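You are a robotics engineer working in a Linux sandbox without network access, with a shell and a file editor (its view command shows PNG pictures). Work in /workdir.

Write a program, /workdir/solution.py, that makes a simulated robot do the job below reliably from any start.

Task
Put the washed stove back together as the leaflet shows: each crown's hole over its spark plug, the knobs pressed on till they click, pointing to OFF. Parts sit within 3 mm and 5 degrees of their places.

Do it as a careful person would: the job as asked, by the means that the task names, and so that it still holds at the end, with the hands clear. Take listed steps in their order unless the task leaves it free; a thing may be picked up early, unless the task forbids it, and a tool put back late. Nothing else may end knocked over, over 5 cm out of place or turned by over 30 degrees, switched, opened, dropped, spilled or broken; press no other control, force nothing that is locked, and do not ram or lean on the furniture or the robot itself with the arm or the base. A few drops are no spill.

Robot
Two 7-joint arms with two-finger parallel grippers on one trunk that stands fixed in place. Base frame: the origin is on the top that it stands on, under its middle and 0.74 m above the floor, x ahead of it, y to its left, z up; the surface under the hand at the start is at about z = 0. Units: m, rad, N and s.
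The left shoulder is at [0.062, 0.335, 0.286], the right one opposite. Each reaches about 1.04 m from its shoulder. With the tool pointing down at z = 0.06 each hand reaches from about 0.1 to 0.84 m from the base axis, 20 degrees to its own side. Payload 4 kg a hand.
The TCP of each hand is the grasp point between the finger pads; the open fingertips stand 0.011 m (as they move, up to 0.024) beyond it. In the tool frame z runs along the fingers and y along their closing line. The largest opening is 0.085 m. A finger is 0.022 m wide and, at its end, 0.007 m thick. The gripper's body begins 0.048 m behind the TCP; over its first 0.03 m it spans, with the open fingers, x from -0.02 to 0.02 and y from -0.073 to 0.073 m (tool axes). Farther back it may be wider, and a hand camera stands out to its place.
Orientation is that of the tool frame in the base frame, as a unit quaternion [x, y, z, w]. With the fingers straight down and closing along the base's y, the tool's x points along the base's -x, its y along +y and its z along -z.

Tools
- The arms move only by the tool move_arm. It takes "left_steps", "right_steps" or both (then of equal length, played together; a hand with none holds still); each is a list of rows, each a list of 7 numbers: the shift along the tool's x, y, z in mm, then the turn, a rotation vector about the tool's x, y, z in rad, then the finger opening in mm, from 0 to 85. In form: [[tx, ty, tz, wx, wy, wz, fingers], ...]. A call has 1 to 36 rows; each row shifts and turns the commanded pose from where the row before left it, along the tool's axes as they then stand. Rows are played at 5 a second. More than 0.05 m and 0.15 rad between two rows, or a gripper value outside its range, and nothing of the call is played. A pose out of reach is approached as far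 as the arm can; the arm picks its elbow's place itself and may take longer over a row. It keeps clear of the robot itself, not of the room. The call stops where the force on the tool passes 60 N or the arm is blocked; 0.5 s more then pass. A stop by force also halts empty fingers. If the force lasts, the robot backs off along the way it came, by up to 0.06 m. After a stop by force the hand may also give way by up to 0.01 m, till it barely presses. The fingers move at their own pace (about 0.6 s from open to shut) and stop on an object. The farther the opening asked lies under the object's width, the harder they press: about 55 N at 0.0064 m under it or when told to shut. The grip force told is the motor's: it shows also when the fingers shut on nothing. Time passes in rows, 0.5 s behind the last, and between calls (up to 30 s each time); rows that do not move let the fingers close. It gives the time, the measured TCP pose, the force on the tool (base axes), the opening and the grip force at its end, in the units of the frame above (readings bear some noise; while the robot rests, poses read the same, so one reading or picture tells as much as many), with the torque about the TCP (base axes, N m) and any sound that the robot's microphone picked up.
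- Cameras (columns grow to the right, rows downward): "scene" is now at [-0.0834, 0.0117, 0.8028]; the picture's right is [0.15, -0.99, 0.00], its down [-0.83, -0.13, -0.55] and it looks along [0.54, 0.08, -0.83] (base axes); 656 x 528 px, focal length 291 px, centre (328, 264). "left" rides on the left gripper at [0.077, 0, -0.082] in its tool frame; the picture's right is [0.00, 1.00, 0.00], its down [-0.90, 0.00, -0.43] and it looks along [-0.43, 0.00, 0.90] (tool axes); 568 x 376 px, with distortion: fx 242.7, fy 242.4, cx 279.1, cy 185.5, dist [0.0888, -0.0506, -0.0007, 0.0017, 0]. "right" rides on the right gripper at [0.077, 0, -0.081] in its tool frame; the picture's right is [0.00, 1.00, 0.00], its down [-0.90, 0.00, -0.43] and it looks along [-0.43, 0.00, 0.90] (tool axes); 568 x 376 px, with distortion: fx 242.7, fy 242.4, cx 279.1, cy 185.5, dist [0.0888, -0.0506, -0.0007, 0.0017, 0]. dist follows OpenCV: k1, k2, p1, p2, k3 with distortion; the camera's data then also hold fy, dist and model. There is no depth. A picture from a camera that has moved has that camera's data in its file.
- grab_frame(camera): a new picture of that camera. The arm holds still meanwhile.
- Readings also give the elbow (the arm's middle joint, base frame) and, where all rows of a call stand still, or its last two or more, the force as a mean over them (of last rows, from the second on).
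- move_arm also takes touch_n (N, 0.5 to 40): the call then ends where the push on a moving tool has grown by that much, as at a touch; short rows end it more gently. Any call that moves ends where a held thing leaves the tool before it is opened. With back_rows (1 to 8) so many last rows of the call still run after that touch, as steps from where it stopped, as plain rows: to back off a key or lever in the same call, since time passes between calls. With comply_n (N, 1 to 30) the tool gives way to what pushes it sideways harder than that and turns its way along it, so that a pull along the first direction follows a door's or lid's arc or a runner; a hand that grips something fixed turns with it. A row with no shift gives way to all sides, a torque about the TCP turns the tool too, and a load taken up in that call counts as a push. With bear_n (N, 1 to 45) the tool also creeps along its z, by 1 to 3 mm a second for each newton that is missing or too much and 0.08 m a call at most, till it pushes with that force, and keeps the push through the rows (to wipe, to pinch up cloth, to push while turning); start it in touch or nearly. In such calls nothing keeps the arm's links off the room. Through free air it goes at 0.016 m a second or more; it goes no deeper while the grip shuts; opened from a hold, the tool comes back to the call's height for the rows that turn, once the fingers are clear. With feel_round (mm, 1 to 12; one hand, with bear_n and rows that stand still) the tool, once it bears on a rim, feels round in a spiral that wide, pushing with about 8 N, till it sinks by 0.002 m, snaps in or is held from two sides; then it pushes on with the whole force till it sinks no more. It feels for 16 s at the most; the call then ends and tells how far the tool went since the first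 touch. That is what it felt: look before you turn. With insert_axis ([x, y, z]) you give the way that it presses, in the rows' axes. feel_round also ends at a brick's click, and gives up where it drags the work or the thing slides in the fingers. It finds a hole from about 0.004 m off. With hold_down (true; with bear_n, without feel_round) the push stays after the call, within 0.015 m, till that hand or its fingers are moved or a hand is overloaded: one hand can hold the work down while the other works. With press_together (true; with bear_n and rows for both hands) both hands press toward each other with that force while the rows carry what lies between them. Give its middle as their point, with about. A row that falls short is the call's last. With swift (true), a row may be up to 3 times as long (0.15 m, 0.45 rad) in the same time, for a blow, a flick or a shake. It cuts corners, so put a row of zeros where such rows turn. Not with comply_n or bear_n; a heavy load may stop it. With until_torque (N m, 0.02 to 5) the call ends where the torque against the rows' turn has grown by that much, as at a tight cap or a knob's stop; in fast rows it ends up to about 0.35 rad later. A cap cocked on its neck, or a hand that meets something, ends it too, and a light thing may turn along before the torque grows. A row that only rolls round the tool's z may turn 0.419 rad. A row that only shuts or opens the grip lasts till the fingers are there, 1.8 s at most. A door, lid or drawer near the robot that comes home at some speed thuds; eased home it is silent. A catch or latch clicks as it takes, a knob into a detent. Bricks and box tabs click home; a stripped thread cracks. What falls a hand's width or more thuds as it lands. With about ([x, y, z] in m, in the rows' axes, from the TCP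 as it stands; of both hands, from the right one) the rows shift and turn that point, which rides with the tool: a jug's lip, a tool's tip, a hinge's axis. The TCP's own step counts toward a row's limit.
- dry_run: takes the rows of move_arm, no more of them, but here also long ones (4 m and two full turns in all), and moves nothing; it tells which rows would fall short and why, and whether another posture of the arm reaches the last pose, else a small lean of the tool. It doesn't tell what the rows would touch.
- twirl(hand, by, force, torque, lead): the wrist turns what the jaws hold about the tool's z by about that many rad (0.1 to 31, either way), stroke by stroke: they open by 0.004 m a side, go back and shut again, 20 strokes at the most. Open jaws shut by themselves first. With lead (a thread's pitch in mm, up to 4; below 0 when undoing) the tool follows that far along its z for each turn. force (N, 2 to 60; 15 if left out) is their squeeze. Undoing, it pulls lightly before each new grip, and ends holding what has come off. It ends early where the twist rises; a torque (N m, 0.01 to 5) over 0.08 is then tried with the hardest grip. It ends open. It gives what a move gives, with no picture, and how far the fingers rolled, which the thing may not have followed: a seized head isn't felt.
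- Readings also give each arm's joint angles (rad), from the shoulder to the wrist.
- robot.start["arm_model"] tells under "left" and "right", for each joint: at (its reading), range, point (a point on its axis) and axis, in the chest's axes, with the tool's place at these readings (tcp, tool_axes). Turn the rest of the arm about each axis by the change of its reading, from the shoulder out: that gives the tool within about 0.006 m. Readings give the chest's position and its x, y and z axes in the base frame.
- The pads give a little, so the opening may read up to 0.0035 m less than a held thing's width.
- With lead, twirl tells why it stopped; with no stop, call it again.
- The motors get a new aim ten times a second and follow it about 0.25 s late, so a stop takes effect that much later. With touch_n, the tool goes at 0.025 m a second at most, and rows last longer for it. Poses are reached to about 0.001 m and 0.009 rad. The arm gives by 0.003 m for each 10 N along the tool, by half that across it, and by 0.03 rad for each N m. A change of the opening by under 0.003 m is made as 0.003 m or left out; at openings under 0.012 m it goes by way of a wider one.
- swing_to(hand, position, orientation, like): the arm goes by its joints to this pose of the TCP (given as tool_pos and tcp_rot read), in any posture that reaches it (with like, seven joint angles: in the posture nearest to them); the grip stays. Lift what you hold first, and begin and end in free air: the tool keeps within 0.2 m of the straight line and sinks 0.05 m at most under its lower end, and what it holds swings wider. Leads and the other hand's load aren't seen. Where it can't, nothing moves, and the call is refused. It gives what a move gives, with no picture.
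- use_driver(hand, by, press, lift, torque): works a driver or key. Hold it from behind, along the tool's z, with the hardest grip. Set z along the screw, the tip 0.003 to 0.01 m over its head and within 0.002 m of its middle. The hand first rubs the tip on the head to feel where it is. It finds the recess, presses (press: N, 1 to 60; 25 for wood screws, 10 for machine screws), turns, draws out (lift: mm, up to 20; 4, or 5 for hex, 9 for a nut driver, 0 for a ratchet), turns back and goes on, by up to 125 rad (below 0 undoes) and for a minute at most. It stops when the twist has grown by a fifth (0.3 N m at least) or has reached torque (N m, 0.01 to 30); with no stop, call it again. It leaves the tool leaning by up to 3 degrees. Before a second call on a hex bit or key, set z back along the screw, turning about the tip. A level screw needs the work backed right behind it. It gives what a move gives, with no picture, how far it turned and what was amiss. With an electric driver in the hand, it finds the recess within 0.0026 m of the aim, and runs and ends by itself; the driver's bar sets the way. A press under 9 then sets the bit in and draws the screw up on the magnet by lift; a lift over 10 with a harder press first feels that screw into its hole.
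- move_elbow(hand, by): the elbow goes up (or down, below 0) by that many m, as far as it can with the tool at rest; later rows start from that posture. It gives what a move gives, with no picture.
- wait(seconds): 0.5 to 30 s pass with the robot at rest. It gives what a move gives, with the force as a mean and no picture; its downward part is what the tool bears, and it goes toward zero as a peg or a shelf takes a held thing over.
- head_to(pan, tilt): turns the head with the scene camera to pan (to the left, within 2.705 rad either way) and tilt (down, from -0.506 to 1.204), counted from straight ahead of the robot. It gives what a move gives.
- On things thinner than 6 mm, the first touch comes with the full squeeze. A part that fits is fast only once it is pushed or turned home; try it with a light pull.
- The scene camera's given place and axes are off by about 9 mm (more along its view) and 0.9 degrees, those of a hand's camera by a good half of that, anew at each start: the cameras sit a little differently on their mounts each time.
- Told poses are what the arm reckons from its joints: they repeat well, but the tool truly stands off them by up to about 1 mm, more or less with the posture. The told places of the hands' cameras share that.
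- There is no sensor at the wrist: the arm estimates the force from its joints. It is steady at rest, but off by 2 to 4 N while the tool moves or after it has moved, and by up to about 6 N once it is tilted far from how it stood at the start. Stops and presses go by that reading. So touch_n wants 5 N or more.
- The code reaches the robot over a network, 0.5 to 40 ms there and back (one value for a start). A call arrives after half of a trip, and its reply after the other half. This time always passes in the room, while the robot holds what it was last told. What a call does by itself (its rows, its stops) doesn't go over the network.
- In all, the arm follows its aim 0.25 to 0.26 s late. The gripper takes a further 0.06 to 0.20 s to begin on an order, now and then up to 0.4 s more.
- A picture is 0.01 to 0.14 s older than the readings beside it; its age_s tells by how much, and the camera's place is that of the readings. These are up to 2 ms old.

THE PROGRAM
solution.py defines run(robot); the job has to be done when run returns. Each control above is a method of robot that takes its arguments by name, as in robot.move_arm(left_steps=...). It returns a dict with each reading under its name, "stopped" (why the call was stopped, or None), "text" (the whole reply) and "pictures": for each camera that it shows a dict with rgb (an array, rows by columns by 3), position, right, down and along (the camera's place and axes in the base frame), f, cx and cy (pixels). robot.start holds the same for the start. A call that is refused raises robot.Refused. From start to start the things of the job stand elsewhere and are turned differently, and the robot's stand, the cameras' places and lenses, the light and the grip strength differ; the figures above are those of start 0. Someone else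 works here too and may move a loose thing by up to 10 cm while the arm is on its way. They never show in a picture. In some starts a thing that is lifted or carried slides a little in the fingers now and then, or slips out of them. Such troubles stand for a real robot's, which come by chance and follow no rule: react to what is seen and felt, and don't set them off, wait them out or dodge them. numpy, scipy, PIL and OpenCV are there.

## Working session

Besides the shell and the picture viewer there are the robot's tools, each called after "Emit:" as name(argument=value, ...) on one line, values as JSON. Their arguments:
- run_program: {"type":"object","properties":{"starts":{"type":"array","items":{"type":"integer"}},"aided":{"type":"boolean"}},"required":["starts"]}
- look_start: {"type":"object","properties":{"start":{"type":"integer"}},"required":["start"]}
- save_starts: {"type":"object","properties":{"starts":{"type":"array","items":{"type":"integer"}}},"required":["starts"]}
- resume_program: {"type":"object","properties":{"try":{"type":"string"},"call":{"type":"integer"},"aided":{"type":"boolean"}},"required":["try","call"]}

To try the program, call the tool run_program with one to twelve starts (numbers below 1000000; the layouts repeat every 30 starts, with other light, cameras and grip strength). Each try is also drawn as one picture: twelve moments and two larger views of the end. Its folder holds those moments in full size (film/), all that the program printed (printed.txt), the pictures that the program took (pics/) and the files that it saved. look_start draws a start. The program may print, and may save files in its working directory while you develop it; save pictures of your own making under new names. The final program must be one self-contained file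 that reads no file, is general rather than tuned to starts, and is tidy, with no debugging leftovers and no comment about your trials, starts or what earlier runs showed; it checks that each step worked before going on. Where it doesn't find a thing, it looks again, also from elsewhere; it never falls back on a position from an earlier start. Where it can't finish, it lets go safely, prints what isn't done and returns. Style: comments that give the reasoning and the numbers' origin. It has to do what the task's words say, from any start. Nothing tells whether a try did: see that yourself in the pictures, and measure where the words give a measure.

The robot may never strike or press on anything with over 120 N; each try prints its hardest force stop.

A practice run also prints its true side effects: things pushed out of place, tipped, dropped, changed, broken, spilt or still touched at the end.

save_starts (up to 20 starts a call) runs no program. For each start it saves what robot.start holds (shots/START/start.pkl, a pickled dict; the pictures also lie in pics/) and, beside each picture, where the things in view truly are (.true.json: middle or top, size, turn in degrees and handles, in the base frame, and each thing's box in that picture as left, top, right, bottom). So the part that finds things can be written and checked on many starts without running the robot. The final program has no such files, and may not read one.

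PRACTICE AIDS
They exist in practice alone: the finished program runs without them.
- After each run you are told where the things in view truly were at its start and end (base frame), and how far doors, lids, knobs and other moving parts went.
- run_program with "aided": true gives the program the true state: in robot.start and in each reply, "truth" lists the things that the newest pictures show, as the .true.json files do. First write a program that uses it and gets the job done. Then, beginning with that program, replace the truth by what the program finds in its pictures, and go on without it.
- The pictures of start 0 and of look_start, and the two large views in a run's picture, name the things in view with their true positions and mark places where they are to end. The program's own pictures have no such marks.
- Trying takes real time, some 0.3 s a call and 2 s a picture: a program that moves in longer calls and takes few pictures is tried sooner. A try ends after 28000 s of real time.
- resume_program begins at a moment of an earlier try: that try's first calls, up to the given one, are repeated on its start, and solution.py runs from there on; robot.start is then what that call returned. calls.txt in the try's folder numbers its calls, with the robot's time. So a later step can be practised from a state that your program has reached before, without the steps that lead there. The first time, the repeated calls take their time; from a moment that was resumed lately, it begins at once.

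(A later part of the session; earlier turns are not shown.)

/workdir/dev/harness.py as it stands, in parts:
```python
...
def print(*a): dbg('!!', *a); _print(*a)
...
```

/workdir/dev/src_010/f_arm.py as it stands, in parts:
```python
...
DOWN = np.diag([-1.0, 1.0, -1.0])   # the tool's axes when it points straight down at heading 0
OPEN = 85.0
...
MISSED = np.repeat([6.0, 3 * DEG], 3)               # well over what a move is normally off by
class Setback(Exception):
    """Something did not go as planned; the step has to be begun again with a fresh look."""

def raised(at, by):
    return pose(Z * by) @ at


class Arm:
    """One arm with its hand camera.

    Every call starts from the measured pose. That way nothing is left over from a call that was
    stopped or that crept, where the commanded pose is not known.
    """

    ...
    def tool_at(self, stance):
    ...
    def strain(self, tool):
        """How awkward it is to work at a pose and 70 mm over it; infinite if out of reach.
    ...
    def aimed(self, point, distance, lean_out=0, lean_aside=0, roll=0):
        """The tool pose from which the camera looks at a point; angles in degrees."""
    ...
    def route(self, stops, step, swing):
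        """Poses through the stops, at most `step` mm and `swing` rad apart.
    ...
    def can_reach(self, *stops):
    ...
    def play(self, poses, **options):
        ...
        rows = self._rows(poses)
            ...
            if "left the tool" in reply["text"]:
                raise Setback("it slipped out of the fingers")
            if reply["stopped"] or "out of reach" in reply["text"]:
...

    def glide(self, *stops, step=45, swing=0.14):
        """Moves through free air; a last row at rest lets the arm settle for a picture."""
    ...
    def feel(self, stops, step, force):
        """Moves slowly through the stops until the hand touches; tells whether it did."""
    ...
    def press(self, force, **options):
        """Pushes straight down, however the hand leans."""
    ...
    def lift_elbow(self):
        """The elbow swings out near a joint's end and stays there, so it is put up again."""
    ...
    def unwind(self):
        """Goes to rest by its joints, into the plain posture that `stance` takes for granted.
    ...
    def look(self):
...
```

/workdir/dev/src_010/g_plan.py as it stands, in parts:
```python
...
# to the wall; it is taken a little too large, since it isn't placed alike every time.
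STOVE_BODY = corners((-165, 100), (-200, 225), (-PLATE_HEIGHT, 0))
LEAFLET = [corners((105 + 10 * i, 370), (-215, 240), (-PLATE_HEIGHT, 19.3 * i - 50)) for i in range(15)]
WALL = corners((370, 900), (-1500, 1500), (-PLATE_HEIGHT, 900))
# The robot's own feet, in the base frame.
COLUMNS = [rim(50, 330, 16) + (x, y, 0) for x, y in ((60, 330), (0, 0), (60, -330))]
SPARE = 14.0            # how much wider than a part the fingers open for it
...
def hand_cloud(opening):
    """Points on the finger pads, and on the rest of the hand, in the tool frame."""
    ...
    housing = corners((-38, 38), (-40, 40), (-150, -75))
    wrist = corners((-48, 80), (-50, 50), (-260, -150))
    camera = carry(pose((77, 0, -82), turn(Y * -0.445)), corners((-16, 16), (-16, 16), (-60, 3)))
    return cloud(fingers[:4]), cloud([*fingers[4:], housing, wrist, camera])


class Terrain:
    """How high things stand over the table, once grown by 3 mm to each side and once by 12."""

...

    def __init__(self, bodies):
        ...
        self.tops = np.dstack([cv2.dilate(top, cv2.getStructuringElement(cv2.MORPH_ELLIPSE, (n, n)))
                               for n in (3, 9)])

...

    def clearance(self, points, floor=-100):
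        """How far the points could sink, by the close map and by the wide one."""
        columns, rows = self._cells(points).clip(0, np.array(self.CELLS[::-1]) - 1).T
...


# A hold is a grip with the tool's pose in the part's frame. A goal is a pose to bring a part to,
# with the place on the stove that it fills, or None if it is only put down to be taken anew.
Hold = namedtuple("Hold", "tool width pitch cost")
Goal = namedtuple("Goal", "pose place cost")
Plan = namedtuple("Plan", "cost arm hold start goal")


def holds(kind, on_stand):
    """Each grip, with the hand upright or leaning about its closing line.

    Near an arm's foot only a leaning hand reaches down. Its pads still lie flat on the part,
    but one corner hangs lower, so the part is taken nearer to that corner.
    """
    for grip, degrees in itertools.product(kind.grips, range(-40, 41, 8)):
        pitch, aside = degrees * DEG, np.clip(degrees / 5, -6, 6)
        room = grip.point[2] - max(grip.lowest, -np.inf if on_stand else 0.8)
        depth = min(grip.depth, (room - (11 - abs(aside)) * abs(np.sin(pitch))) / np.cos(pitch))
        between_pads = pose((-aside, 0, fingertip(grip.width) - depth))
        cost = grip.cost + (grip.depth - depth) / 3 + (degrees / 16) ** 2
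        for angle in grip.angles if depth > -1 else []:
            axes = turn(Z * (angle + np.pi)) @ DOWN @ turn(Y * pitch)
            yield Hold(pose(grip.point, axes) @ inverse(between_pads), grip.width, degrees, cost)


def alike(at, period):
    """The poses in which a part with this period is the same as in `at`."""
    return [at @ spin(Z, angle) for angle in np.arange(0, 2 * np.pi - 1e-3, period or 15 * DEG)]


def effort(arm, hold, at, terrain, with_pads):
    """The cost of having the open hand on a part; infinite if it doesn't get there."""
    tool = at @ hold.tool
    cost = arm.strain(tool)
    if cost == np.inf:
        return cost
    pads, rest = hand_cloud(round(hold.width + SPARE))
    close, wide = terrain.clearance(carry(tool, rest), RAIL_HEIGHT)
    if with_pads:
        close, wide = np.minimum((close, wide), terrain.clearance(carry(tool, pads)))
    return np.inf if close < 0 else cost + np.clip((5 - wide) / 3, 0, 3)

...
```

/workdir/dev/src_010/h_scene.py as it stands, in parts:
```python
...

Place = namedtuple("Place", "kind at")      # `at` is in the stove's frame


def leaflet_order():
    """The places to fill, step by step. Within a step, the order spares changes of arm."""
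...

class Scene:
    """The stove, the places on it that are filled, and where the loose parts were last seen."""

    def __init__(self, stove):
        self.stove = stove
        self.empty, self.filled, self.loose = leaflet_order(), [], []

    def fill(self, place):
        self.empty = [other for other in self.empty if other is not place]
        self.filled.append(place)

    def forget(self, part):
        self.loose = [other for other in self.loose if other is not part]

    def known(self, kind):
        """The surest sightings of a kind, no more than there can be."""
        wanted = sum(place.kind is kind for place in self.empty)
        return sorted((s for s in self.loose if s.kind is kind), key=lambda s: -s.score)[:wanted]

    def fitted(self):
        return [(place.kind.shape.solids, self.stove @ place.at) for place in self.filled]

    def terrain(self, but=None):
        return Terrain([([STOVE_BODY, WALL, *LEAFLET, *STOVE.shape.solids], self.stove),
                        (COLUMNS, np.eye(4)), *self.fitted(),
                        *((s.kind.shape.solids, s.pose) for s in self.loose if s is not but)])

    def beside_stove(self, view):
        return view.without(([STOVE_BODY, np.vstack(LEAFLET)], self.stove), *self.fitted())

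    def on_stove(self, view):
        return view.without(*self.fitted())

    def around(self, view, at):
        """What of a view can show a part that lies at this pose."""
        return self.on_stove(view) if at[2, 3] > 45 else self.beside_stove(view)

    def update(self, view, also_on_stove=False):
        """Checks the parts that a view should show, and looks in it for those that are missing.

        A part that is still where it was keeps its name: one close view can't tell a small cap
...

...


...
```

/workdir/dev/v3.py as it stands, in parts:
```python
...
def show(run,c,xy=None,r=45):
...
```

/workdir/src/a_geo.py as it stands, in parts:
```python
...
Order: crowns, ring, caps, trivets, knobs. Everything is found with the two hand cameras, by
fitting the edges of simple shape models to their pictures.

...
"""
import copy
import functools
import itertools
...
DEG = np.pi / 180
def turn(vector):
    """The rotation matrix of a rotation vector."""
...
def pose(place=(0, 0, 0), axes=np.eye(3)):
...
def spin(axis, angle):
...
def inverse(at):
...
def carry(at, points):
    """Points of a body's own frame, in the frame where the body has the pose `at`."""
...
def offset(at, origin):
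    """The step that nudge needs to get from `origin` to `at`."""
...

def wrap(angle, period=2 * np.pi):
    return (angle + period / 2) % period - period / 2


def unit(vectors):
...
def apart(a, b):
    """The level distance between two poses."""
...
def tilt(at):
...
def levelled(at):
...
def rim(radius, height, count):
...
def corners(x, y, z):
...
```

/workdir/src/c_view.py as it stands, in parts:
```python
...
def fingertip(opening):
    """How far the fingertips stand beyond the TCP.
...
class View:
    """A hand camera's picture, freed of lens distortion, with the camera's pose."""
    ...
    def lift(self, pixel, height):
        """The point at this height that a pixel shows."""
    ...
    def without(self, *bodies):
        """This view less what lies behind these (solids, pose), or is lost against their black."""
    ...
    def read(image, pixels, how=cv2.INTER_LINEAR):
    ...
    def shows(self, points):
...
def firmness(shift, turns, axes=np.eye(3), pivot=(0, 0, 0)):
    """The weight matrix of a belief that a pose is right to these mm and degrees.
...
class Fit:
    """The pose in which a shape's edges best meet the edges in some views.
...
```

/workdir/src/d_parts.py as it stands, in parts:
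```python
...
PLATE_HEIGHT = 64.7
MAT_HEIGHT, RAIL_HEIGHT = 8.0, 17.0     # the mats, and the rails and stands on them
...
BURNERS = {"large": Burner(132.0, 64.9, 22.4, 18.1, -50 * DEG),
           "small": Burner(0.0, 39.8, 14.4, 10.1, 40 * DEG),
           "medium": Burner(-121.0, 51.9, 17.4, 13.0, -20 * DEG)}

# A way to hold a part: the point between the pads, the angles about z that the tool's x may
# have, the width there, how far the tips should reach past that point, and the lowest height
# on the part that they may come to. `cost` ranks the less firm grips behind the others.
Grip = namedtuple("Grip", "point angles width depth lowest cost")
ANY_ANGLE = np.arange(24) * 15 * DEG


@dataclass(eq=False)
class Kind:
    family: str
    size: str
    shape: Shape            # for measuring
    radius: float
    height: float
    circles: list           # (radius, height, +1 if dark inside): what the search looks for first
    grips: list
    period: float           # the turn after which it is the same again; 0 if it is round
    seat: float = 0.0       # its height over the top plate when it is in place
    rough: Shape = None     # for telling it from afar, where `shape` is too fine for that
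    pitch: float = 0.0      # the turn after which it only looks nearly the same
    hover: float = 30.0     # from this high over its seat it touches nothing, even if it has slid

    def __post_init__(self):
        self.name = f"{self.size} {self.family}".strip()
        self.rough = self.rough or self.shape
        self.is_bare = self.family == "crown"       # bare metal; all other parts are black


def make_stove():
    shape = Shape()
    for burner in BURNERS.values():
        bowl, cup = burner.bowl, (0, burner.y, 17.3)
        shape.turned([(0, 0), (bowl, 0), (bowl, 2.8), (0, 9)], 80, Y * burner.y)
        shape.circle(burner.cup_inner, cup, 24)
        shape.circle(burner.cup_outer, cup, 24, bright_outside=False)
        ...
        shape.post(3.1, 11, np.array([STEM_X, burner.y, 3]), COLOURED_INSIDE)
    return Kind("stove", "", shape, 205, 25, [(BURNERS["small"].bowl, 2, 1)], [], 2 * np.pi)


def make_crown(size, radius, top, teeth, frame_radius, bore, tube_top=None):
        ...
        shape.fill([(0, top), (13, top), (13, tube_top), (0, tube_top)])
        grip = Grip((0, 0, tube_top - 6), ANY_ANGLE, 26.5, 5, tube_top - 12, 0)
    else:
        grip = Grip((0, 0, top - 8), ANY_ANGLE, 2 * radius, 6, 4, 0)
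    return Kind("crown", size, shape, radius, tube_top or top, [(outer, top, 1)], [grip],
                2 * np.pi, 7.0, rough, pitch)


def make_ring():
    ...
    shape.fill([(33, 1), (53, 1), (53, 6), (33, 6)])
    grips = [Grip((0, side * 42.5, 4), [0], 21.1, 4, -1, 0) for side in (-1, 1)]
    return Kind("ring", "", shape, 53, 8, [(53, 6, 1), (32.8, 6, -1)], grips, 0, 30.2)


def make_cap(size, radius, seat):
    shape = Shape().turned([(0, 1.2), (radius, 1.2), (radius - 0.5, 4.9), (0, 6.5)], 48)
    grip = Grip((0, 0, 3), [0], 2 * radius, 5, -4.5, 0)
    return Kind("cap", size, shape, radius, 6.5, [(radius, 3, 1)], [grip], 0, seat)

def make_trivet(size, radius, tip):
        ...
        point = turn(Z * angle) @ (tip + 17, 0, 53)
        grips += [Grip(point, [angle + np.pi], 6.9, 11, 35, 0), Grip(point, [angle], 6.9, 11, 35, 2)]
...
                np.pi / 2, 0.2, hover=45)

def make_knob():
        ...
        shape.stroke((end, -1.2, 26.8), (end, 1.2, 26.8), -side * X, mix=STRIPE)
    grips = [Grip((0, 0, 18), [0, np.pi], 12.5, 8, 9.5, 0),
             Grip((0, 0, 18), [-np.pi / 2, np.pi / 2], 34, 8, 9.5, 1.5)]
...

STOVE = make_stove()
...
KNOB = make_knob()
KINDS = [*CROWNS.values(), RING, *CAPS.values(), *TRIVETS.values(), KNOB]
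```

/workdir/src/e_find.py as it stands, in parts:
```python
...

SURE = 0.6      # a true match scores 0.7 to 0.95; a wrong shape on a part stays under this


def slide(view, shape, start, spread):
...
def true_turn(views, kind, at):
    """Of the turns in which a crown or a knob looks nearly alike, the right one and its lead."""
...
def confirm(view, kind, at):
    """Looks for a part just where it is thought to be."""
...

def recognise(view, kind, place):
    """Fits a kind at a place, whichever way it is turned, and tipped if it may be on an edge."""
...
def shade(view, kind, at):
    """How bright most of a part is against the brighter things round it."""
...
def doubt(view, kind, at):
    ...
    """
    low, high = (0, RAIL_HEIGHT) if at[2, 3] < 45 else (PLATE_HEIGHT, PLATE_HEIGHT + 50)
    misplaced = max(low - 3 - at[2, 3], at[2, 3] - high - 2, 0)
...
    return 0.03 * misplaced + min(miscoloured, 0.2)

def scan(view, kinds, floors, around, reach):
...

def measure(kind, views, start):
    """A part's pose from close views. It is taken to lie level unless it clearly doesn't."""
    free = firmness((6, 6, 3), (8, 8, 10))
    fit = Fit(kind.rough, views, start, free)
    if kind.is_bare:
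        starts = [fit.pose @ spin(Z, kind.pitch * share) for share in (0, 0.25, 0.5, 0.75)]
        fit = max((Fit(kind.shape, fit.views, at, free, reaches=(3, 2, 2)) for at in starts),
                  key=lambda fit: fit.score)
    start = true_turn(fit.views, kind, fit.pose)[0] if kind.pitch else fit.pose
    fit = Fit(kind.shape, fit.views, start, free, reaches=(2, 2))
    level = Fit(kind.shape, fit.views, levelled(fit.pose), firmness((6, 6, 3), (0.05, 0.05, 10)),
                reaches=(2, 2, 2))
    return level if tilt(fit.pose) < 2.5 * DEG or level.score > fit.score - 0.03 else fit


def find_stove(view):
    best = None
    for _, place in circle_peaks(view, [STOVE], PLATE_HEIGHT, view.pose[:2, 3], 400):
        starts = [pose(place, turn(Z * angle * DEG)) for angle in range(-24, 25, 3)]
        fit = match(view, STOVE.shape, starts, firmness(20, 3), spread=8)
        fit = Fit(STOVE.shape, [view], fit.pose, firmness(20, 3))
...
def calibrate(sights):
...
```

```bash
cd /workdir
python3 - <<'E'
def sub(f,a,b):
    s=open(f).read(); assert s.count(a)>=1,(f,a); open(f,'w').write(s.replace(a,b))
f='src/d_parts.py'
s=open(f).read()
a=s.index('# A way to hold'); b=s.index('def make_stove')
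s=s[:a]+'''# A way to hold a part: the point between the pads, the angles about z that the tool's x may
# have, the width there, how far the tips should reach past that point, and the lowest height
# on the part that they may come to. `cost` ranks the less firm grips behind the others.
Grip = namedtuple("Grip", "point angles width depth lowest cost", defaults=(-np.inf, 0))
ANY_ANGLE = np.arange(24) * 15 * DEG


@dataclass(eq=False)
class Kind:
    family: str
    size: str
    shape: Shape            # for measuring
    radius: float
    circles: list           # (radius, height, +1 if dark inside): what the search looks for first
    grips: list             # from above
    any_way_grips: list     # from any side, for a part that has fallen over
    period: float           # the turn after which it is the same again; 0 if it is round
    seat: float = 0.0       # its height over the top plate when it is in place
    rough: Shape = None     # for telling it from afar, where `shape` is too fine for that
    pitch: float = 0.0      # the turn after which it only looks nearly the same
    hover: float = 30.0     # from this high over its seat it touches nothing, even if it has slid

    def __post_init__(self):
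        self.name = f"{self.size} {self.family}".strip()
        self.rough = self.rough or self.shape
        self.hull = np.vstack(self.shape.solids)
        self.is_bare = self.family == "crown"       # bare metal; all other parts are black

    def underside(self, at):
        """The height of the part's lowest point."""
        return carry(at, self.hull)[:, 2].min()


'''+s[b:]
s=s.replace('''shape, 205, 25, [(BURNERS["small"].bowl, 2, 1)], [], 2 * np.pi)''','''shape, 205, [(BURNERS["small"].bowl, 2, 1)], [], [], 2 * np.pi)''')
s=s.replace('''        grip = Grip((0, 0, tube_top - 6), ANY_ANGLE, 26.5, 5, tube_top - 12, 0)
    else:
        grip = Grip((0, 0, top - 8), ANY_ANGLE, 2 * radius, 6, 4, 0)
    return Kind("crown", size, shape, radius, tube_top or top, [(outer, top, 1)], [grip],
                2 * np.pi, 7.0, rough, pitch)''','''        grip = Grip((0, 0, tube_top - 6), ANY_ANGLE, 26.5, 5, tube_top - 12)
    else:
        grip = Grip((0, 0, top - 8), ANY_ANGLE, 2 * radius, 6, 4)
    return Kind("crown", size, shape, radius, [(outer, top, 1)], [grip], [grip], 2 * np.pi, 7.0,
                rough, pitch)''')
s=s.replace('''21.1, 4, -1, 0) for''','''21.1, 4, -1) for''').replace('shape, 53, 8, [(53, 6, 1), (32.8, 6, -1)], grips, 0, 30.2)','shape, 53, [(53, 6, 1), (32.8, 6, -1)], grips, grips, 0, 30.2)')
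s=s.replace('5, -4.5, 0)','5, -4.5)').replace('shape, radius, 6.5, [(radius, 3, 1)], [grip], 0, seat)','shape, radius, [(radius, 3, 1)], [grip], [grip], 0, seat)')
s=s.replace('''6.9, 11, 35, 0), Grip(point, [angle], 6.9, 11, 35, 2)]
    return Kind("trivet", size, shape, radius, 58, [(radius, 4, 1), (radius - 7, 4, -1)], grips,
                np.pi / 2, 0.2, hover=45)''','''6.9, 11, 35), Grip(point, [angle], 6.9, 11, 35, 2)]
    by_ring = [Grip(turn(Z * angle) @ (radius - 3.3, 0, 3.6), angle + np.pi * np.array([0.5, 1.5]), 6.9, 6)
               for angle in np.arange(1, 8, 2) * np.pi / 4]
    return Kind("trivet", size, shape, radius, [(radius, 4, 1), (radius - 7, 4, -1)], grips,
                by_ring, np.pi / 2, 0.2, hover=45)''')
s=s.replace('''12.5, 8, 9.5, 0),''','''12.5, 8, 9.5),''').replace('''    return Kind("knob", "", shape, 18, 27, [(18, 6, 1)], grips, 2 * np.pi, 3.3, pitch=np.pi)''','''    by_disc = [Grip((0, 0, 6), ANY_ANGLE, 36, 6)]
    return Kind("knob", "", shape, 18, [(18, 6, 1)], grips, by_disc, 2 * np.pi, 3.0, pitch=np.pi)''')
open(f,'w').write(s)

f='src/a_geo.py'
sub(f,'''def wrap(''','''def raised(at, by):
    return pose(Z * by) @ at


def backed(at, by):
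    """A tool pose drawn back along its own axis."""
    return at @ pose(-Z * by)


def wrap(''')
f='src/f_arm.py'
sub(f,'''def raised(at, by):
    return pose(Z * by) @ at


''','')

f='src/e_find.py'
sub(f,'''def recognise(''','''def follow(view, old, kinds):
    """An earlier sighting as a new view shows it, or None if nothing is there now.

    In one view a small part looks like a larger one farther off. So each like kind is tried at
    its own distance along the old line of sight; only the true one is where the new view has it.
    """
    eye, options = old.view.pose[:3, 3], []
    for kind in kinds:
        ratio = kind.radius / old.kind.radius
        if kind.family == old.kind.family and 0.8 < ratio < 1.25:
            at = pose(eye + (old.pose[:3, 3] - eye) * ratio, old.pose[:3, :3])
            new = confirm(view, kind, at)
            moved = np.linalg.norm(offset(new.pose, at)[:3])
            if new.score > 0.5 and moved < 8:
                options.append((new.score - moved / 50, new))
    return max(options, key=lambda option: option[0])[1] if options else None


def recognise(''')
sub(f,'''    low, high = (0, RAIL_HEIGHT) if at[2, 3] < 45 else (PLATE_HEIGHT, PLATE_HEIGHT + 50)
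    misplaced = max(low - 3 - at[2, 3], at[2, 3] - high - 2, 0)
    miscoloured = max((0.45 - shade(view, kind, at)) * (1 if kind.is_bare else -1), 0)
    return 0.03 * misplaced + min(miscoloured, 0.2)''','''    height = kind.underside(at)
    low, high = (0, RAIL_HEIGHT) if height < 45 else (PLATE_HEIGHT, PLATE_HEIGHT + 60)
    misplaced = max(low - 3 - height, height - high - 2, 0)
    miscoloured = max((0.45 - shade(view, kind, at)) * (1 if kind.is_bare else -1), 0)
    return 0.03 * misplaced + min(miscoloured, 0.1 if kind is KNOB else 0.2)''')
s=open(f).read(); a=s.index('def measure'); b=s.index('def find_stove')
s=s[:a]+'''def measure(kind, views, start):
    """A part's pose from close views. It is taken to lie level unless it clearly doesn't."""
    free = firmness((6, 6, 3), (8, 8, 10))
    fit = Fit(kind.rough, views, start, free)
    if tilt(fit.pose) > FALLEN:
        return fit
    if kind.is_bare:
        starts = [fit.pose @ spin(Z, kind.pitch * share) for share in (0, 0.25, 0.5, 0.75)]
        fit = max((Fit(kind.shape, fit.views, at, free, reaches=(3, 2, 2)) for at in starts),
                  key=lambda fit: fit.score)
    start = true_turn(fit.views, kind, fit.pose)[0] if kind.pitch else fit.pose
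    fit = Fit(kind.shape, fit.views, start, free, reaches=(2, 2))
    level = Fit(kind.shape, fit.views, levelled(fit.pose), firmness((6, 6, 3), (0.05, 0.05, 10)),
                reaches=(2, 2, 2))
    # A cap is so flat that a highlight on its edge passes for a lean of several degrees.
    margin = 0.15 if kind.family == "cap" else 0.02
    return level if tilt(fit.pose) < 2.5 * DEG or level.score > fit.score - margin else fit


'''+s[b:]
s=s.replace('''SURE = 0.6      # a true match scores 0.7 to 0.95; a wrong shape on a part stays under this
''','''SURE = 0.6          # a true match scores 0.7 to 0.95; a wrong shape on a part stays under this
FALLEN = 25 * DEG   # a part that leans more than this has to be stood up before it is fitted
''')
open(f,'w').write(s)

f='src/g_plan.py'
s=open(f).read()
s=s.replace('STOVE_BODY = corners((-165, 100), (-200, 225), (-PLATE_HEIGHT, 0))','STOVE_TOP = corners((-168, 92), (-193, 217), [0])')
s=s.replace('''# The robot's own feet, in the base frame.
COLUMNS = [rim(50, 330''','''# The robot's own feet, in the base frame: 46 mm in radius, and it keeps its hands 10 mm off them.
COLUMNS = [rim(57, 330''')
s=s.replace('wrist = corners((-48, 80), (-50, 50), (-260, -150))','wrist = corners((-48, 80), (-50, 50), (-260, -150))\n    joint = corners((-48, 48), (-50, 50), (-350, -260))').replace('housing, wrist, camera]','housing, wrist, joint, camera]')
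s=s.replace('"""How high things stand over the table, once grown by 3 mm to each side and once by 12."""','"""How high things stand over the table: as they are, grown by 3 mm to each side, and by 12."""').replace('for n in (3, 9)','for n in (1, 3, 9)').replace('by the close map and by the wide one.','by each of the three maps.')
a=s.index('# A hold is a grip')
s=s[:a]+'''# A hold is a grip with the tool's pose in the part's frame. A goal is a pose to bring a part to,
# with the place on the stove that it fills, or None if it is only put down to be taken anew.
Hold = namedtuple("Hold", "tool width pitch cost")
Goal = namedtuple("Goal", "pose place cost")
Plan = namedtuple("Plan", "cost arm hold start goal")


def holds(kind, at):
    """Each grip, with the hand upright or leaning about its closing line.

    Near an arm's foot only a leaning hand reaches down. Its pads still lie flat on the part,
    but one corner hangs lower, so the part is taken nearer to that corner.
    """
    fallen = tilt(at) > FALLEN
    up, steepest = (at[2, :3], 65 * DEG) if fallen else (Z, 41 * DEG)
    on_stand = MAT_HEIGHT + 4 < at[2, 3] < RAIL_HEIGHT + 3 and tilt(at) < 3 * DEG
    ground = -np.inf if on_stand else min((kind.hull @ up).min(), 0) + 0.8
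    for grip in kind.any_way_grips if fallen else kind.grips:
        floor = ground if fallen else max(ground, grip.lowest)
        for angle, pitch in itertools.product(grip.angles, range(-176, 177, 8)):
            axes = turn(Z * (angle + np.pi)) @ DOWN @ turn(Y * pitch * DEG)
            rise_x, rise_y, rise_z = up @ axes
            lean = np.arccos(np.clip(-rise_z, -1, 1))
            if lean > steepest or abs(rise_y) > 0.4:
                continue
            aside = 10.5 * rise_x
            hang = (11 - abs(aside)) * abs(rise_x) + (grip.width + SPARE) / 2 * abs(rise_y)
            depth = min(grip.depth, (grip.point @ up - floor - hang) / -rise_z)
            cost = grip.cost + (grip.depth - depth) / 3 + 8 * abs(rise_y)
            cost += (lean / (30 * DEG)) ** 2 + askew(pitch, 45) if fallen else (pitch / 16) ** 2
            if depth > -1:
                between_pads = pose((-aside, 0, fingertip(grip.width) - depth))
                yield Hold(pose(grip.point, axes) @ inverse(between_pads), grip.width, pitch, cost)


def askew(pitch, lean):
    """The cost of letting a part go at the slant that is left when the hand leans that far."""
    return (max(abs(pitch) - lean, 0) / 18) ** 2


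def alike(at, period):
    """The poses in which a part with this period is the same as in `at`."""
    return [at @ spin(Z, angle) for angle in np.arange(0, 2 * np.pi - 1e-3, period or 15 * DEG)]


def effort(arm, hold, at, terrain, with_pads):
    """The cost of having the open hand on a part; infinite if it doesn't get there."""
    tool = at @ hold.tool
    cost = arm.strain(tool)
    if cost == np.inf:
        return cost
    pads, rest = hand_cloud(round(hold.width + SPARE))
    room = terrain.clearance(carry(tool, rest), RAIL_HEIGHT)
    if with_pads:
        room = np.minimum(room, terrain.clearance(carry(tool, pads)))
    bare, close, wide = room
    return np.inf if bare < 0 else cost + 6 * (close < 0) + np.clip((5 - wide) / 3, 0, 3)


def takes(arms, kind, at, terrain):
    """The ways to get hold of a part, as plans that have no goal yet, the easiest first."""
    found = []
    for start in [at] if kind.period or tilt(at) < FALLEN else alike(at, 0):
        for hold, arm in itertools.product(holds(kind, start), arms):
            starts = [start] if kind.period or tilt(at) > FALLEN else alike(at, 0)
            cost, turned = min(((effort(arm, hold, turned, terrain, True), turned) for turned in starts),
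                               key=lambda entry: entry[0])
            found.append(Plan(cost + hold.cost, arm, hold, turned, None))
    return sorted((take for take in found if take.cost < np.inf), key=lambda take: take.cost)


def plans(kind, ways, goals_for, terrain):
    """The easier ways to take a part, each with the goals that it reaches without letting go."""
    found, budget = [], 2500
    for take in ways:
        goals = list(goals_for(take.hold))
        # A leaning hand sees less of what it holds, and presses a knob on less straight.
        aiming = (3 if kind is KNOB else 0.7) * (take.hold.pitch / 16) ** 2
        for goal in goals:
            cost = effort(take.arm, take.hold, goal.pose, terrain, False) + goal.cost
            found.append(take._replace(cost=take.cost + cost + aiming * bool(goal.place), goal=goal))
        budget -= len(goals)
        if budget < 0:
            break
    return sorted((plan for plan in found if plan.cost < np.inf), key=lambda plan: plan.cost)


def stood_up(kind, spots, hold):
    """Goals that put a fallen part down as upright as the hand's lean allows.

    Let go at a slant, it drops onto its base, or onto its side for a second turn.
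    """
    for lean in (30, 40, 50, 60):
        slant = np.sign(hold.pitch) * max(abs(hold.pitch) - lean, 0) * DEG
        at = spin(hold.tool[:3, 1], -slant)
        at = pose(-np.r_[carry(at, kind.hull).mean(0)[:2], kind.underside(at)]) @ at
        for spot, angle in itertools.product(spots, ANY_ANGLE[::2]):
            yield Goal(pose(spot) @ spin(Z, angle) @ at, None, askew(hold.pitch, lean) + lean / 20)


'''
open(f,'w').write(s)

f='src/h_scene.py'
s=open(f).read(); a=s.index('class Scene:')
s=s[:a]+'''class Scene:
    """The stove, the places on it that are filled, and where the loose parts were last seen."""

    def __init__(self, stove):
        self.stove = stove
        self.places, self.filled, self.loose = leaflet_order(), [], []
        self.vacated = []       # where parts lay, so that nothing else is in the way there

    @property
    def empty(self):
        return [place for place in self.places if place not in self.filled]

    def wanted(self, kind):
        return sum(place.kind is kind for place in self.empty)

    def known(self, kind):
        return [sighting for sighting in self.loose if sighting.kind is kind]

    def forget(self, part):
        self.loose = [other for other in self.loose if other is not part]

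    def note(self, sightings):
        """Keeps the surest sightings: none within another, and no more of a kind than there are."""
        self.loose = []
        for new in sorted(sightings, key=lambda sighting: -sighting.score):
            if len(self.known(new.kind)) < self.wanted(new.kind) and not any(
                    clash(new, other) for other in self.loose):
                self.loose.append(new)

    def fitted(self, but=None):
        return [(place.kind.shape.solids, self.stove @ place.at)
                for place in self.filled if place is not but]

    def terrain(self, but=None):
        return Terrain([([STOVE_TOP, WALL, *LEAFLET, *STOVE.shape.solids], self.stove),
                        (COLUMNS, np.eye(4)), *self.fitted(),
                        *((s.kind.shape.solids, s.pose) for s in self.loose if s is not but)])

    def spots(self, kind, terrain):
        """Level places with room to put a part down: between the stems, or where parts lay."""
        spots = [*carry(self.stove, [(-118, 66, 0), (-118, -60, 0)]), *self.vacated[::-1]]
        room = np.vstack([rim(share * (kind.radius + 12), 3, 24) for share in (0, 0.3, 0.6, 0.8, 1)])
        return [spot for spot in spots if terrain.clearance(spot + room)[0] > 0][:5]

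    def beside_stove(self, view):
        return view.without(([STOVE_TOP, np.vstack(LEAFLET)], self.stove), *self.fitted())

    def on_stove(self, view):
        return view.without(*self.fitted())

    def around(self, view, part):
        """What of a view can show this part."""
        if part.kind.underside(part.pose) < 45:
            return self.beside_stove(view)
        # What it lies on doesn't hide it.
        return view.without(*((solids, at) for solids, at in self.fitted()
                              if apart(at, part.pose) > part.kind.radius + 25))

    def update(self, view):
        """Checks the parts that a view should show, and looks in it for those that are missing."""
        kinds, kept, seen = [kind for kind in KINDS if self.wanted(kind)], [], []
        for old in self.loose:
            rest = self.around(view, old)
            new = follow(rest.without(*seen), old, kinds) if in_sight(rest, old) else old
            if new:
                kept.append(new._replace(score=max(new.score, old.score)))
                seen.append((new.kind.shape.solids, new.pose))
        self.note(kept)
        missing = [kind for kind in kinds
                   if self.wanted(kind) > sum(s.score > 0.75 for s in self.known(kind))]
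        rest = self.beside_stove(view).without(*((s.kind.shape.solids, s.pose) for s in self.loose
                                                 if s.score > 0.75))
        middle, reach = view.lift(view.centre, 0)[:2], 1.2 * view.pose[2, 3] + 50
        self.note(self.loose + scan(rest, missing, (4, 14), middle, reach))

    def see_stove(self, views, *in_front):
        """Fits the stove anew, so that it shares these views' errors with a part that they show."""
        return Fit(STOVE.shape, [self.on_stove(view).without(*in_front) for view in views],
                   self.stove, firmness((2, 2, 0.7), (0.2, 0.2, 0.6)))


def clash(one, other):
    """Whether two sightings would have to be in the same place."""
    return np.linalg.norm(offset(one.pose, other.pose)[:3]) < min(one.kind.radius, other.kind.radius)


def in_sight(view, sighting):
    """Whether a view shows nearly all round a part, from near enough and steeply enough."""
    kind, sight_line = sighting.kind, view.pose[:3, 3] - sighting.pose[:3, 3]
    outline = carry(sighting.pose, rim(kind.radius, kind.circles[0][1], 16))
    return (view.shows(outline).mean() > 0.7 and unit(sight_line)[2] > 0.45
            and np.linalg.norm(sight_line) < 480)


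'''
s=s.replace('''Place = namedtuple("Place", "kind at")      # `at` is in the stove's frame
''','''@dataclass(eq=False)
class Place:
    kind: Kind
    at: np.ndarray      # in the stove's frame
''').replace("so far\n\n@dataclass","so far\n\n@dataclass")
open(f,'w').write(s)
E
cat > src/i_job.py <<'E'
# -------------------------------------------------------------------------------------- the job

LOOK, HOVER = 75.0, 35.0    # how far back from a grasp the first close look is, and the last
HEADROOM = 15.0
ATTEMPTS = 10               # for each part
SEATED = 3.5                # a part that touches down no higher than this is in its seat
# Where a part is tried, round the place that the pictures give. A cap's recess leaves it 1.4 mm
# of play, and these lie close enough together not to pass it by.
PROBES = [np.zeros(3), *rim(1.9, 0, 6), *carry(spin(Z, 30 * DEG), rim(3.3, 0, 6))]


class Job:
    def __init__(self, robot):
        self.robot = robot
        self.arms = [Arm(robot, "left", 1), Arm(robot, "right", -1)]
        self.arm = self.arms[0]     # the one at work; the other is at rest
        self.scene = Scene(None)
        self.stoves = {}            # the stove's pose as each arm reckons it; they differ by 2 mm
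        self.astray = None          # where the part at hand was last, while its pose isn't known
        self.sights = []            # the latest views of that place, so that the next is a new one

    # -- getting about

    def travel(self, target, load=None):
        """Moves to a pose: straight if the way is free, else up, over and down."""
        arm, terrain = self.arm, self.scene.terrain()
        points = np.vstack(hand_cloud(round(max(arm.width, arm.opening))))
        pace = {}
        if load is not None:
            points, pace = np.vstack([points, load]), dict(step=25, swing=0.1)
        way = [arm.tool, *arm.route([arm.tool, target], 12, 0.1)]
        lacking = np.array([HEADROOM - terrain.clearance(carry(tool, points), RAIL_HEIGHT)[-1]
                            for tool in way])
        stops = [target]
        if lacking.max() > 0:
            height = max(tool[2, 3] + max(lack, 0) for tool, lack in zip(way, lacking))
            stops = [raised(end, height - end[2, 3]) for end in (arm.tool, target)] + stops
        arm.glide(*stops, **pace)

    def use(self, arm):
        if arm is not self.arm:
            self.travel(self.arm.rest)
            self.arm, self.scene.stove = arm, self.stoves.get(arm, self.scene.stove)
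        arm.lift_elbow()

    def is_free(self, arm, tool, terrain):
        points = carry(tool, np.vstack(hand_cloud(OPEN)))
        return arm.strain(tool) < np.inf and terrain.clearance(points, RAIL_HEIGHT)[-1] > HEADROOM

    def look_at(self, point, distance=320, slant=25, others=()):
        """A view of a point, about `slant` degrees from the vertical and from another side than
        the other views, by the arm that gets it most easily; None if neither does."""
        options = []
        for arm, *angles in itertools.product(self.arms, range(-24, 13, 12), range(-24, 25, 12),
                                              range(-120, 121, 30)):
            tool = arm.aimed(point, distance, *angles)
            sight = (tool @ arm.mount)[:3, 2]
            likeness = [unit(sight[:2]) @ unit((point - view.pose[:3, 3])[:2]) for view in others]
            cost = (arm.strain(tool) + 3 * tilt(tool @ pose(axes=DOWN)) + 8 * max([0.2, *likeness])
                    + abs(np.arccos(-sight[2]) / DEG - slant) / 3 + 3 * (arm is not self.arm)
                    + np.linalg.norm(point - arm.shoulder) / 100)
            options.append((cost, arm, tool))
        terrain = self.scene.terrain()
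        for _, arm, tool in sorted(options, key=lambda option: option[0]):
            if self.is_free(arm, tool, terrain):
                self.use(arm)
                arm.opening = OPEN
                self.travel(tool)
                return arm.look()
        return None

    # -- getting to know the stove and the cameras

    def first_sight(self):
        """The stove's rough pose: from the first pictures, or else from high over the table."""
        views = [View(self.robot.start["pictures"][arm.name], arm.tool, arm.width, np.eye(4))
                 for arm in self.arms]
        for arm in self.arms:
            arm.unwind()
        for fit in filter(None, map(find_stove, views)):
            return fit.pose
        for arm, bearing in itertools.product(self.arms, (-0.6, 0.1, -1.1)):
            arm.glide(arm.tool_at([arm.side * bearing, 400, 340, 0, 0, 0]))
            fit = find_stove(arm.look())
            arm.glide(raised(arm.rest, 90))
            if fit:
                return fit.pose
        raise Setback("the stove isn't to be seen")

    def calibrate_camera(self, arm):
        """Looks at the bare stove from several sides; the camera's mount is off by up to 15 mm."""
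        self.use(arm)
        terrain, middle, sights = self.scene.terrain(), carry(self.scene.stove, (-45, 5, 0)), []
        for angles in ((0, 0, 70), (-22, 0, 35), (0, 18, 0), (0, -18, 0), (-22, 0, -35), (0, 0, -70)):
            tool = arm.aimed(middle, 260, *angles)
            if self.is_free(arm, tool, terrain):
                self.travel(tool)
                view = arm.look()
                fit = find_stove(view)
                if fit:
                    sights.append((view, fit))
        if len(sights) < 3:
            raise Setback(f"the {arm.name} camera saw the stove too seldom")
        arm.mount_error, self.scene.stove = calibrate(sights)
        self.stoves[arm] = self.scene.stove

    def prepare(self):
        self.scene.stove = levelled(self.first_sight())
        for arm in self.arms:
            self.calibrate_camera(arm)
            for x in (60, -120):
                self.survey(carry(self.scene.stove, (x, arm.side * 380 + 15, -PLATE_HEIGHT)))

    # -- finding a part

    def survey(self, point, **how):
        view = self.look_at(point, **how)
        if view:
            self.scene.update(view)
        return view

    def seek(self, kind, point):
        """Looks from up to three sides for a part that may lie any way up, on or off the stove."""
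        scene, views = self.scene, []
        for distance in (280, 250, 320):
            view = self.survey(point, distance=distance, slant=30, others=self.sights[-2:])
            if view:
                self.sights.append(view)
                views.append(view)
        for view in views:
            found = scan(scene.on_stove(view), [kind], PLATE_HEIGHT + np.array([2, 14, 27]),
                         scene.stove[:2, 3] - (30, 0), 260)
            scene.note(scene.loose + found)

    def locate(self, kind):
        """The loose parts of a kind, in the order to take them; the table is searched for one."""
        scene, astray, self.astray = self.scene, self.astray, None
        if astray is not None:
            self.seek(kind, astray)
        points = [arm.shoulder * (1, 1, 0) + turn(Z * arm.side * bearing * DEG) @ X * 150
                  for arm in self.arms for bearing in (110, 35, -40)]
        points += [carry(scene.stove, (x, y, -PLATE_HEIGHT)) for x, y in
                   ((-230, 0), (-100, -370), (80, -370), (-20, -600), (-100, 400), (80, 400), (0, 620))]
        for point in points:
            if not scene.known(kind):
                self.survey(point)
        if not scene.known(kind):
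            self.astray = astray
            raise Setback("it isn't to be seen")
        # What lies on the stove is in the way of the rest. Of the other knobs, the one on the
        # left comes first, while its arm has all stems to choose from.
        return sorted(scene.known(kind), key=lambda s: (s.pose[2, 3] < 45, -s.pose[1, 3]))

    # -- taking it

    def choose(self, part, arms):
        """The plans for a part, the easiest first.

        A part that has fallen over is first stood up. One that is hard to bring straight to its
        place may be put down and taken anew, in another grip or by the other arm.
        """
        scene, kind = self.scene, part.kind
        terrain = scene.terrain(but=part)
        ways, spots = takes(arms, kind, part.pose, terrain), scene.spots(kind, terrain)
        if tilt(part.pose) > FALLEN:
            return plans(kind, ways, functools.partial(stood_up, kind, spots), terrain)
        seats = [Goal(at, place, 0) for place in scene.empty if place.kind is kind
                 for at in alike(scene.stove @ place.at, kind.period)]
        found = plans(kind, ways, lambda hold: seats, terrain)
        if not found or (found[0].cost > 9 and part.pose[2, 3] < 45):
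            stopovers = []
            for spot in spots[:2]:
                at = pose(spot, seats[0].pose[:3, :3])
                onward = plans(kind, takes(self.arms, kind, at, terrain), lambda hold: seats, terrain)
                stopovers += [Goal(turned, None, 5 + plan.cost + np.linalg.norm(offset(turned, at)[3:]))
                              for plan in onward[:1] for turned in alike(at, 0)]
            found += plans(kind, ways, lambda hold: stopovers, terrain)
        return sorted(found, key=lambda plan: plan.cost)

    def feasible(self, options):
        """The first of the plans that the arm itself finds within reach."""
        for plan in options[:4] + options[4::max(len(options) // 12, 1)]:
            take, give = plan.start @ plan.hold.tool, plan.goal.pose @ plan.hold.tool
            top = max(take[2, 3], give[2, 3]) + 70
            if self.arm.can_reach(backed(take, HOVER), take, raised(take, top - take[2, 3]),
                                  raised(give, top - give[2, 3]), give):
                return plan
        raise Setback("no grip reaches it")

    def look_closely(self, plan):
        """A view from beside the way down to a part; with the last look, that gives its height."""
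        arm, terrain, take = plan.arm, self.scene.terrain(), plan.start @ plan.hold.tool
        options = [(arm.strain(tool) + (back - LOOK) / 20 - abs(aside) / 15, tool)
                   for back, aside in itertools.product((LOOK, LOOK + 40), (-70, -35, 0, 35, 70))
                   for tool in [backed(take, back) @ pose(Y * aside)]
                   if self.is_free(arm, tool, terrain)]
        self.use(arm)
        arm.opening = OPEN if options else plan.hold.width + SPARE
        self.travel(min(options, key=lambda option: option[0])[1] if options else backed(take, LOOK))
        return arm.look()

    def approach(self, kind):
        """Brings the hand over a part. It is looked at twice on the way, as it may have been moved."""
        scene = self.scene
        for part in self.locate(kind):
            self.astray = part.pose[:3, 3]
            options = self.choose(part, self.arms)
            if options:
                break
        else:
            scene.forget(part)
            raise Setback("no grip reaches it")
        first, arm = self.look_closely(options[0]), self.arm
        scene.update(first)
        near = [s for s in scene.known(kind) if apart(s.pose, part.pose) < 20]
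        if not near:
            raise Setback("it isn't where it was")
        scene.forget(near[0])
        fit = measure(kind, [scene.around(first, near[0])], near[0].pose)
        part = near[0]._replace(pose=fit.pose)
        plan = self.feasible(self.choose(part, [arm]))
        arm.opening = plan.hold.width + SPARE
        self.travel(backed(plan.start @ plan.hold.tool, HOVER), beside=part)
        last = scene.around(arm.look(), part)
        fit = measure(kind, [last, scene.around(first, part)], plan.start)
        moved = offset(fit.pose, plan.start)
        if min(fit.score, confirm(last, kind, fit.pose).score) < 0.45 \
                or np.linalg.norm(moved[:3]) > 8 or np.linalg.norm(moved[3:]) > 15 * DEG:
            raise Setback("the two looks at it disagree")
        return plan._replace(start=fit.pose)

    def pick_up(self, plan):
        arm, hold = self.arm, plan.hold
        take = plan.start @ hold.tool
        if arm.feel([backed(take, HOVER - 5), take], 5, 10):
            # The open fingers are shorter than they will be on the part.
            early = carry(inverse(arm.tool), take[:3, 3])[2]
            arm.glide(backed(arm.tool, fingertip(hold.width) - fingertip(arm.opening) + 1))
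            if early > 4:
                raise Setback("the fingers met something on the way down")
        arm.grip(0)
        if abs(arm.width - hold.width) > 3:
            arm.grip(hold.width + SPARE)
            raise Setback("the fingers didn't close on it rightly")
        if tilt(plan.start) < 3 * DEG and plan.start[2, 3] < 45:
            self.scene.vacated.append(plan.start[:3, 3])

    # -- putting it in its place

    def bring(self, kind, plan, at):
        """Carries the held part to just over a pose."""
        self.travel(raised(at, kind.hover) @ plan.hold.tool, carry(inverse(plan.hold.tool), kind.hull))

    def in_hand(self, view, kind, hold):
        """The held part's pose in a view. It can only have slid along the pads or swung between them."""
        expected = view.tool @ inverse(hold.tool)
        pads = view.tool @ pose(Z * (fingertip(hold.width) - 5))
        belief = firmness((3, 0.7, 3), (1.5, 5, 1.5), pads[:3, :3], pads[:3, 3] - expected[:3, 3])
        best = None
        for x, z, swing in itertools.product((0, -4, 4), (0, 4), (0, -8, 8)):
            start = pads @ pose((x, 0, z), turn(Y * swing * DEG)) @ inverse(pads) @ expected
            fit = Fit(kind.shape, [view], start, belief, reaches=(6, 4, 3, 2, 2)[kind.is_bare:])
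            if best is None or fit.score > best.score + 0.05:
                best = fit
            if best.score > 0.72:
                break
        return best

    def probe(self, tool):
        """How far over this pose the held part touches down."""
        arm = self.arm
        clear = max(arm.tool[2, 3] - tool[2, 3], 0) + 4
        way = [raised(arm.tool, 4), raised(tool, clear)] if clear < 28 else [raised(tool, clear - 4)]
        arm.feel([*way, way[-1], raised(tool, -8)], 2, 8)
        return arm.tool[2, 3] - tool[2, 3]

    def feel_into_seat(self, kind, tool):
        """Lowers the held part round a pose until it goes in, and tells whether it did.

        The recess for a cap is only 1.6 mm deep, which is less than the pictures tell heights
        by. So the cap is first set on the rim beside it, and has to come lower than that.
        """
        if kind.family not in ("cap", "ring"):
            return any(self.probe(pose(shift) @ tool) < SEATED for shift in PROBES)
        shifts, heights = [4.5 * unit(tool[:3, 0] * (1, 1, 0)), *PROBES], []
        for shift in shifts:
            heights.append(self.probe(pose(shift) @ tool))
            if np.ptp(heights) > 1.15 and min(heights) < SEATED:
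                break
        lowest = int(np.argmin(heights)) if np.ptp(heights) > 0.8 else 1
        if lowest != len(heights) - 1:
            heights.append(self.probe(pose(shifts[lowest]) @ tool))
        return heights[-1] < SEATED

    def press_home(self):
        """Pushes a knob on till it clicks; that takes up to 45 N."""
        for force in (30, 45, 45):
            if not self.arm.clicked:
                self.arm.press(force)
        return self.arm.clicked

    def fit_in(self, kind, plan):
        """Brings the held part to its place and seats it, by what a picture shows of both."""
        arm, scene = self.arm, self.scene
        on_stove = inverse(scene.stove) @ plan.goal.pose
        self.bring(kind, plan, plan.goal.pose)
        for _ in range(4):
            view = arm.look()
            if arm.width < plan.hold.width / 2:
                raise Setback("it slipped out of the fingers")
            held = self.in_hand(view, kind, plan.hold)
            stove = scene.see_stove([view], (kind.shape.solids, held.pose)).pose
            seat = stove @ on_stove @ inverse(held.pose) @ view.tool
            above = raised(seat, kind.hover)
            if held.score < 0.45:
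                break
            if np.linalg.norm(offset(above, arm.tool) / MISSED) < 1:
                arm.clicked = False
                if self.feel_into_seat(kind, seat) and (kind is not KNOB or self.press_home()):
                    return
                arm.glide(raised(arm.tool, above[2, 3] - arm.tool[2, 3]), step=10)
            arm.glide(above, step=10)
        raise Setback("it doesn't go into its place")

    def put_down(self, kind, plan, at):
        """Lowers the held part at a pose till it touches."""
        self.bring(kind, plan, at)
        self.arm.feel([raised(at, -25) @ plan.hold.tool], 3, 8)

    def let_go(self, plan):
        arm = self.arm
        arm.grip(plan.hold.width + SPARE)
        arm.glide(raised(backed(arm.tool, 20), 30), step=20)

    def is_seated(self, place, view):
        """Whether a part sits in its place. A doubtful view is checked from two other sides."""
        scene, kind, views = self.scene, place.kind, [view]
        for _ in range(3):
            at = scene.stove @ place.at
            wanted = scene.see_stove(views[-1:], (kind.shape.solids, at)).pose @ place.at
            fit = measure(kind, views[-1:], wanted)
            error = offset(fit.pose, wanted)
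            error[5] = wrap(error[5], kind.period or 1e-9)
            if fit.score > 0.5 and np.hypot(*error[:2]) < 2.3 and abs(error[2]) < 3.5 \
                    and np.linalg.norm(error[3:]) < 4 * DEG:
                return True
            views.append(self.look_at(at[:3, 3], 210, 30, views) or view)
        return False

    def install(self, kind):
        """Gets one part into its place, and tells whether it did."""
        for _ in range(ATTEMPTS):
            plan = None
            try:
                plan = self.approach(kind)
                self.pick_up(plan)
                place, self.astray = plan.goal.place, plan.goal.pose[:3, 3]
                if place:
                    self.fit_in(kind, plan)
                else:
                    self.put_down(kind, plan, plan.goal.pose)
                self.let_go(plan)
                if place:
                    if not self.is_seated(place, self.arm.look()):
                        raise Setback("it doesn't sit rightly")
                    self.scene.filled.append(place)
                    self.astray = None
                    return True
            except Setback as setback:
                print(f"{kind.name}: {setback}")
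                self.withdraw(kind, plan)
        return False

    def withdraw(self, kind, plan):
        """Gets the hand empty and clear after a setback; what it still holds is put back."""
        arm = self.arm
        try:
            if arm.opening == 0:
                if arm.width > plan.hold.width / 2:
                    with contextlib.suppress(Setback):
                        self.put_down(kind, plan, plan.start)
                under = arm.tool[:3, 3] * (1, 1, 0)
                self.astray = under + Z * max(-self.scene.terrain().clearance(under[None])[0], 0)
                arm.grip(plan.hold.width + SPARE)
            if arm.tool[2, 3] < 180:
                arm.glide(raised(backed(arm.tool, 20), 40), step=20)
        except Setback:
            arm.unwind()

    def run(self):
        self.prepare()
        while self.scene.empty and self.install(self.scene.empty[0].kind):
            pass
        self.look_at(carry(self.scene.stove, (-50, 0, 20)), 300, 30)
        self.travel(self.arm.rest)
        print("not done:", [place.kind.name for place in self.scene.empty])


def run(robot):
    Job(robot).run()
E
python3 - <<'E'
def sub(f,a,b):
    s=open(f).read(); assert s.count(a)>=1,(f,a); open(f,'w').write(s.replace(a,b))
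f='/workdir/src/i_job.py'
sub(f,'''        scene.forget(near[0])
        fit = measure(kind, [scene.around(first, near[0])], near[0].pose)
        part = near[0]._replace(pose=fit.pose)
        plan = self.feasible(self.choose(part, [arm]))
        arm.opening = plan.hold.width + SPARE
        self.travel(backed(plan.start @ plan.hold.tool, HOVER), beside=part)
''','''        scene.forget(near[0])
        part = near[0]._replace(pose=measure(kind, [scene.around(first, near[0])], near[0].pose).pose)
        scene.loose.append(part)
        try:
            plan = self.feasible(self.choose(part, [arm]))
            arm.opening = plan.hold.width + SPARE
            self.travel(backed(plan.start @ plan.hold.tool, HOVER))
        finally:
            scene.forget(part)
''')
sub('/workdir/src/a_geo.py','import copy\n','import contextlib\nimport copy\n')
E
```

```text
(no output)
```

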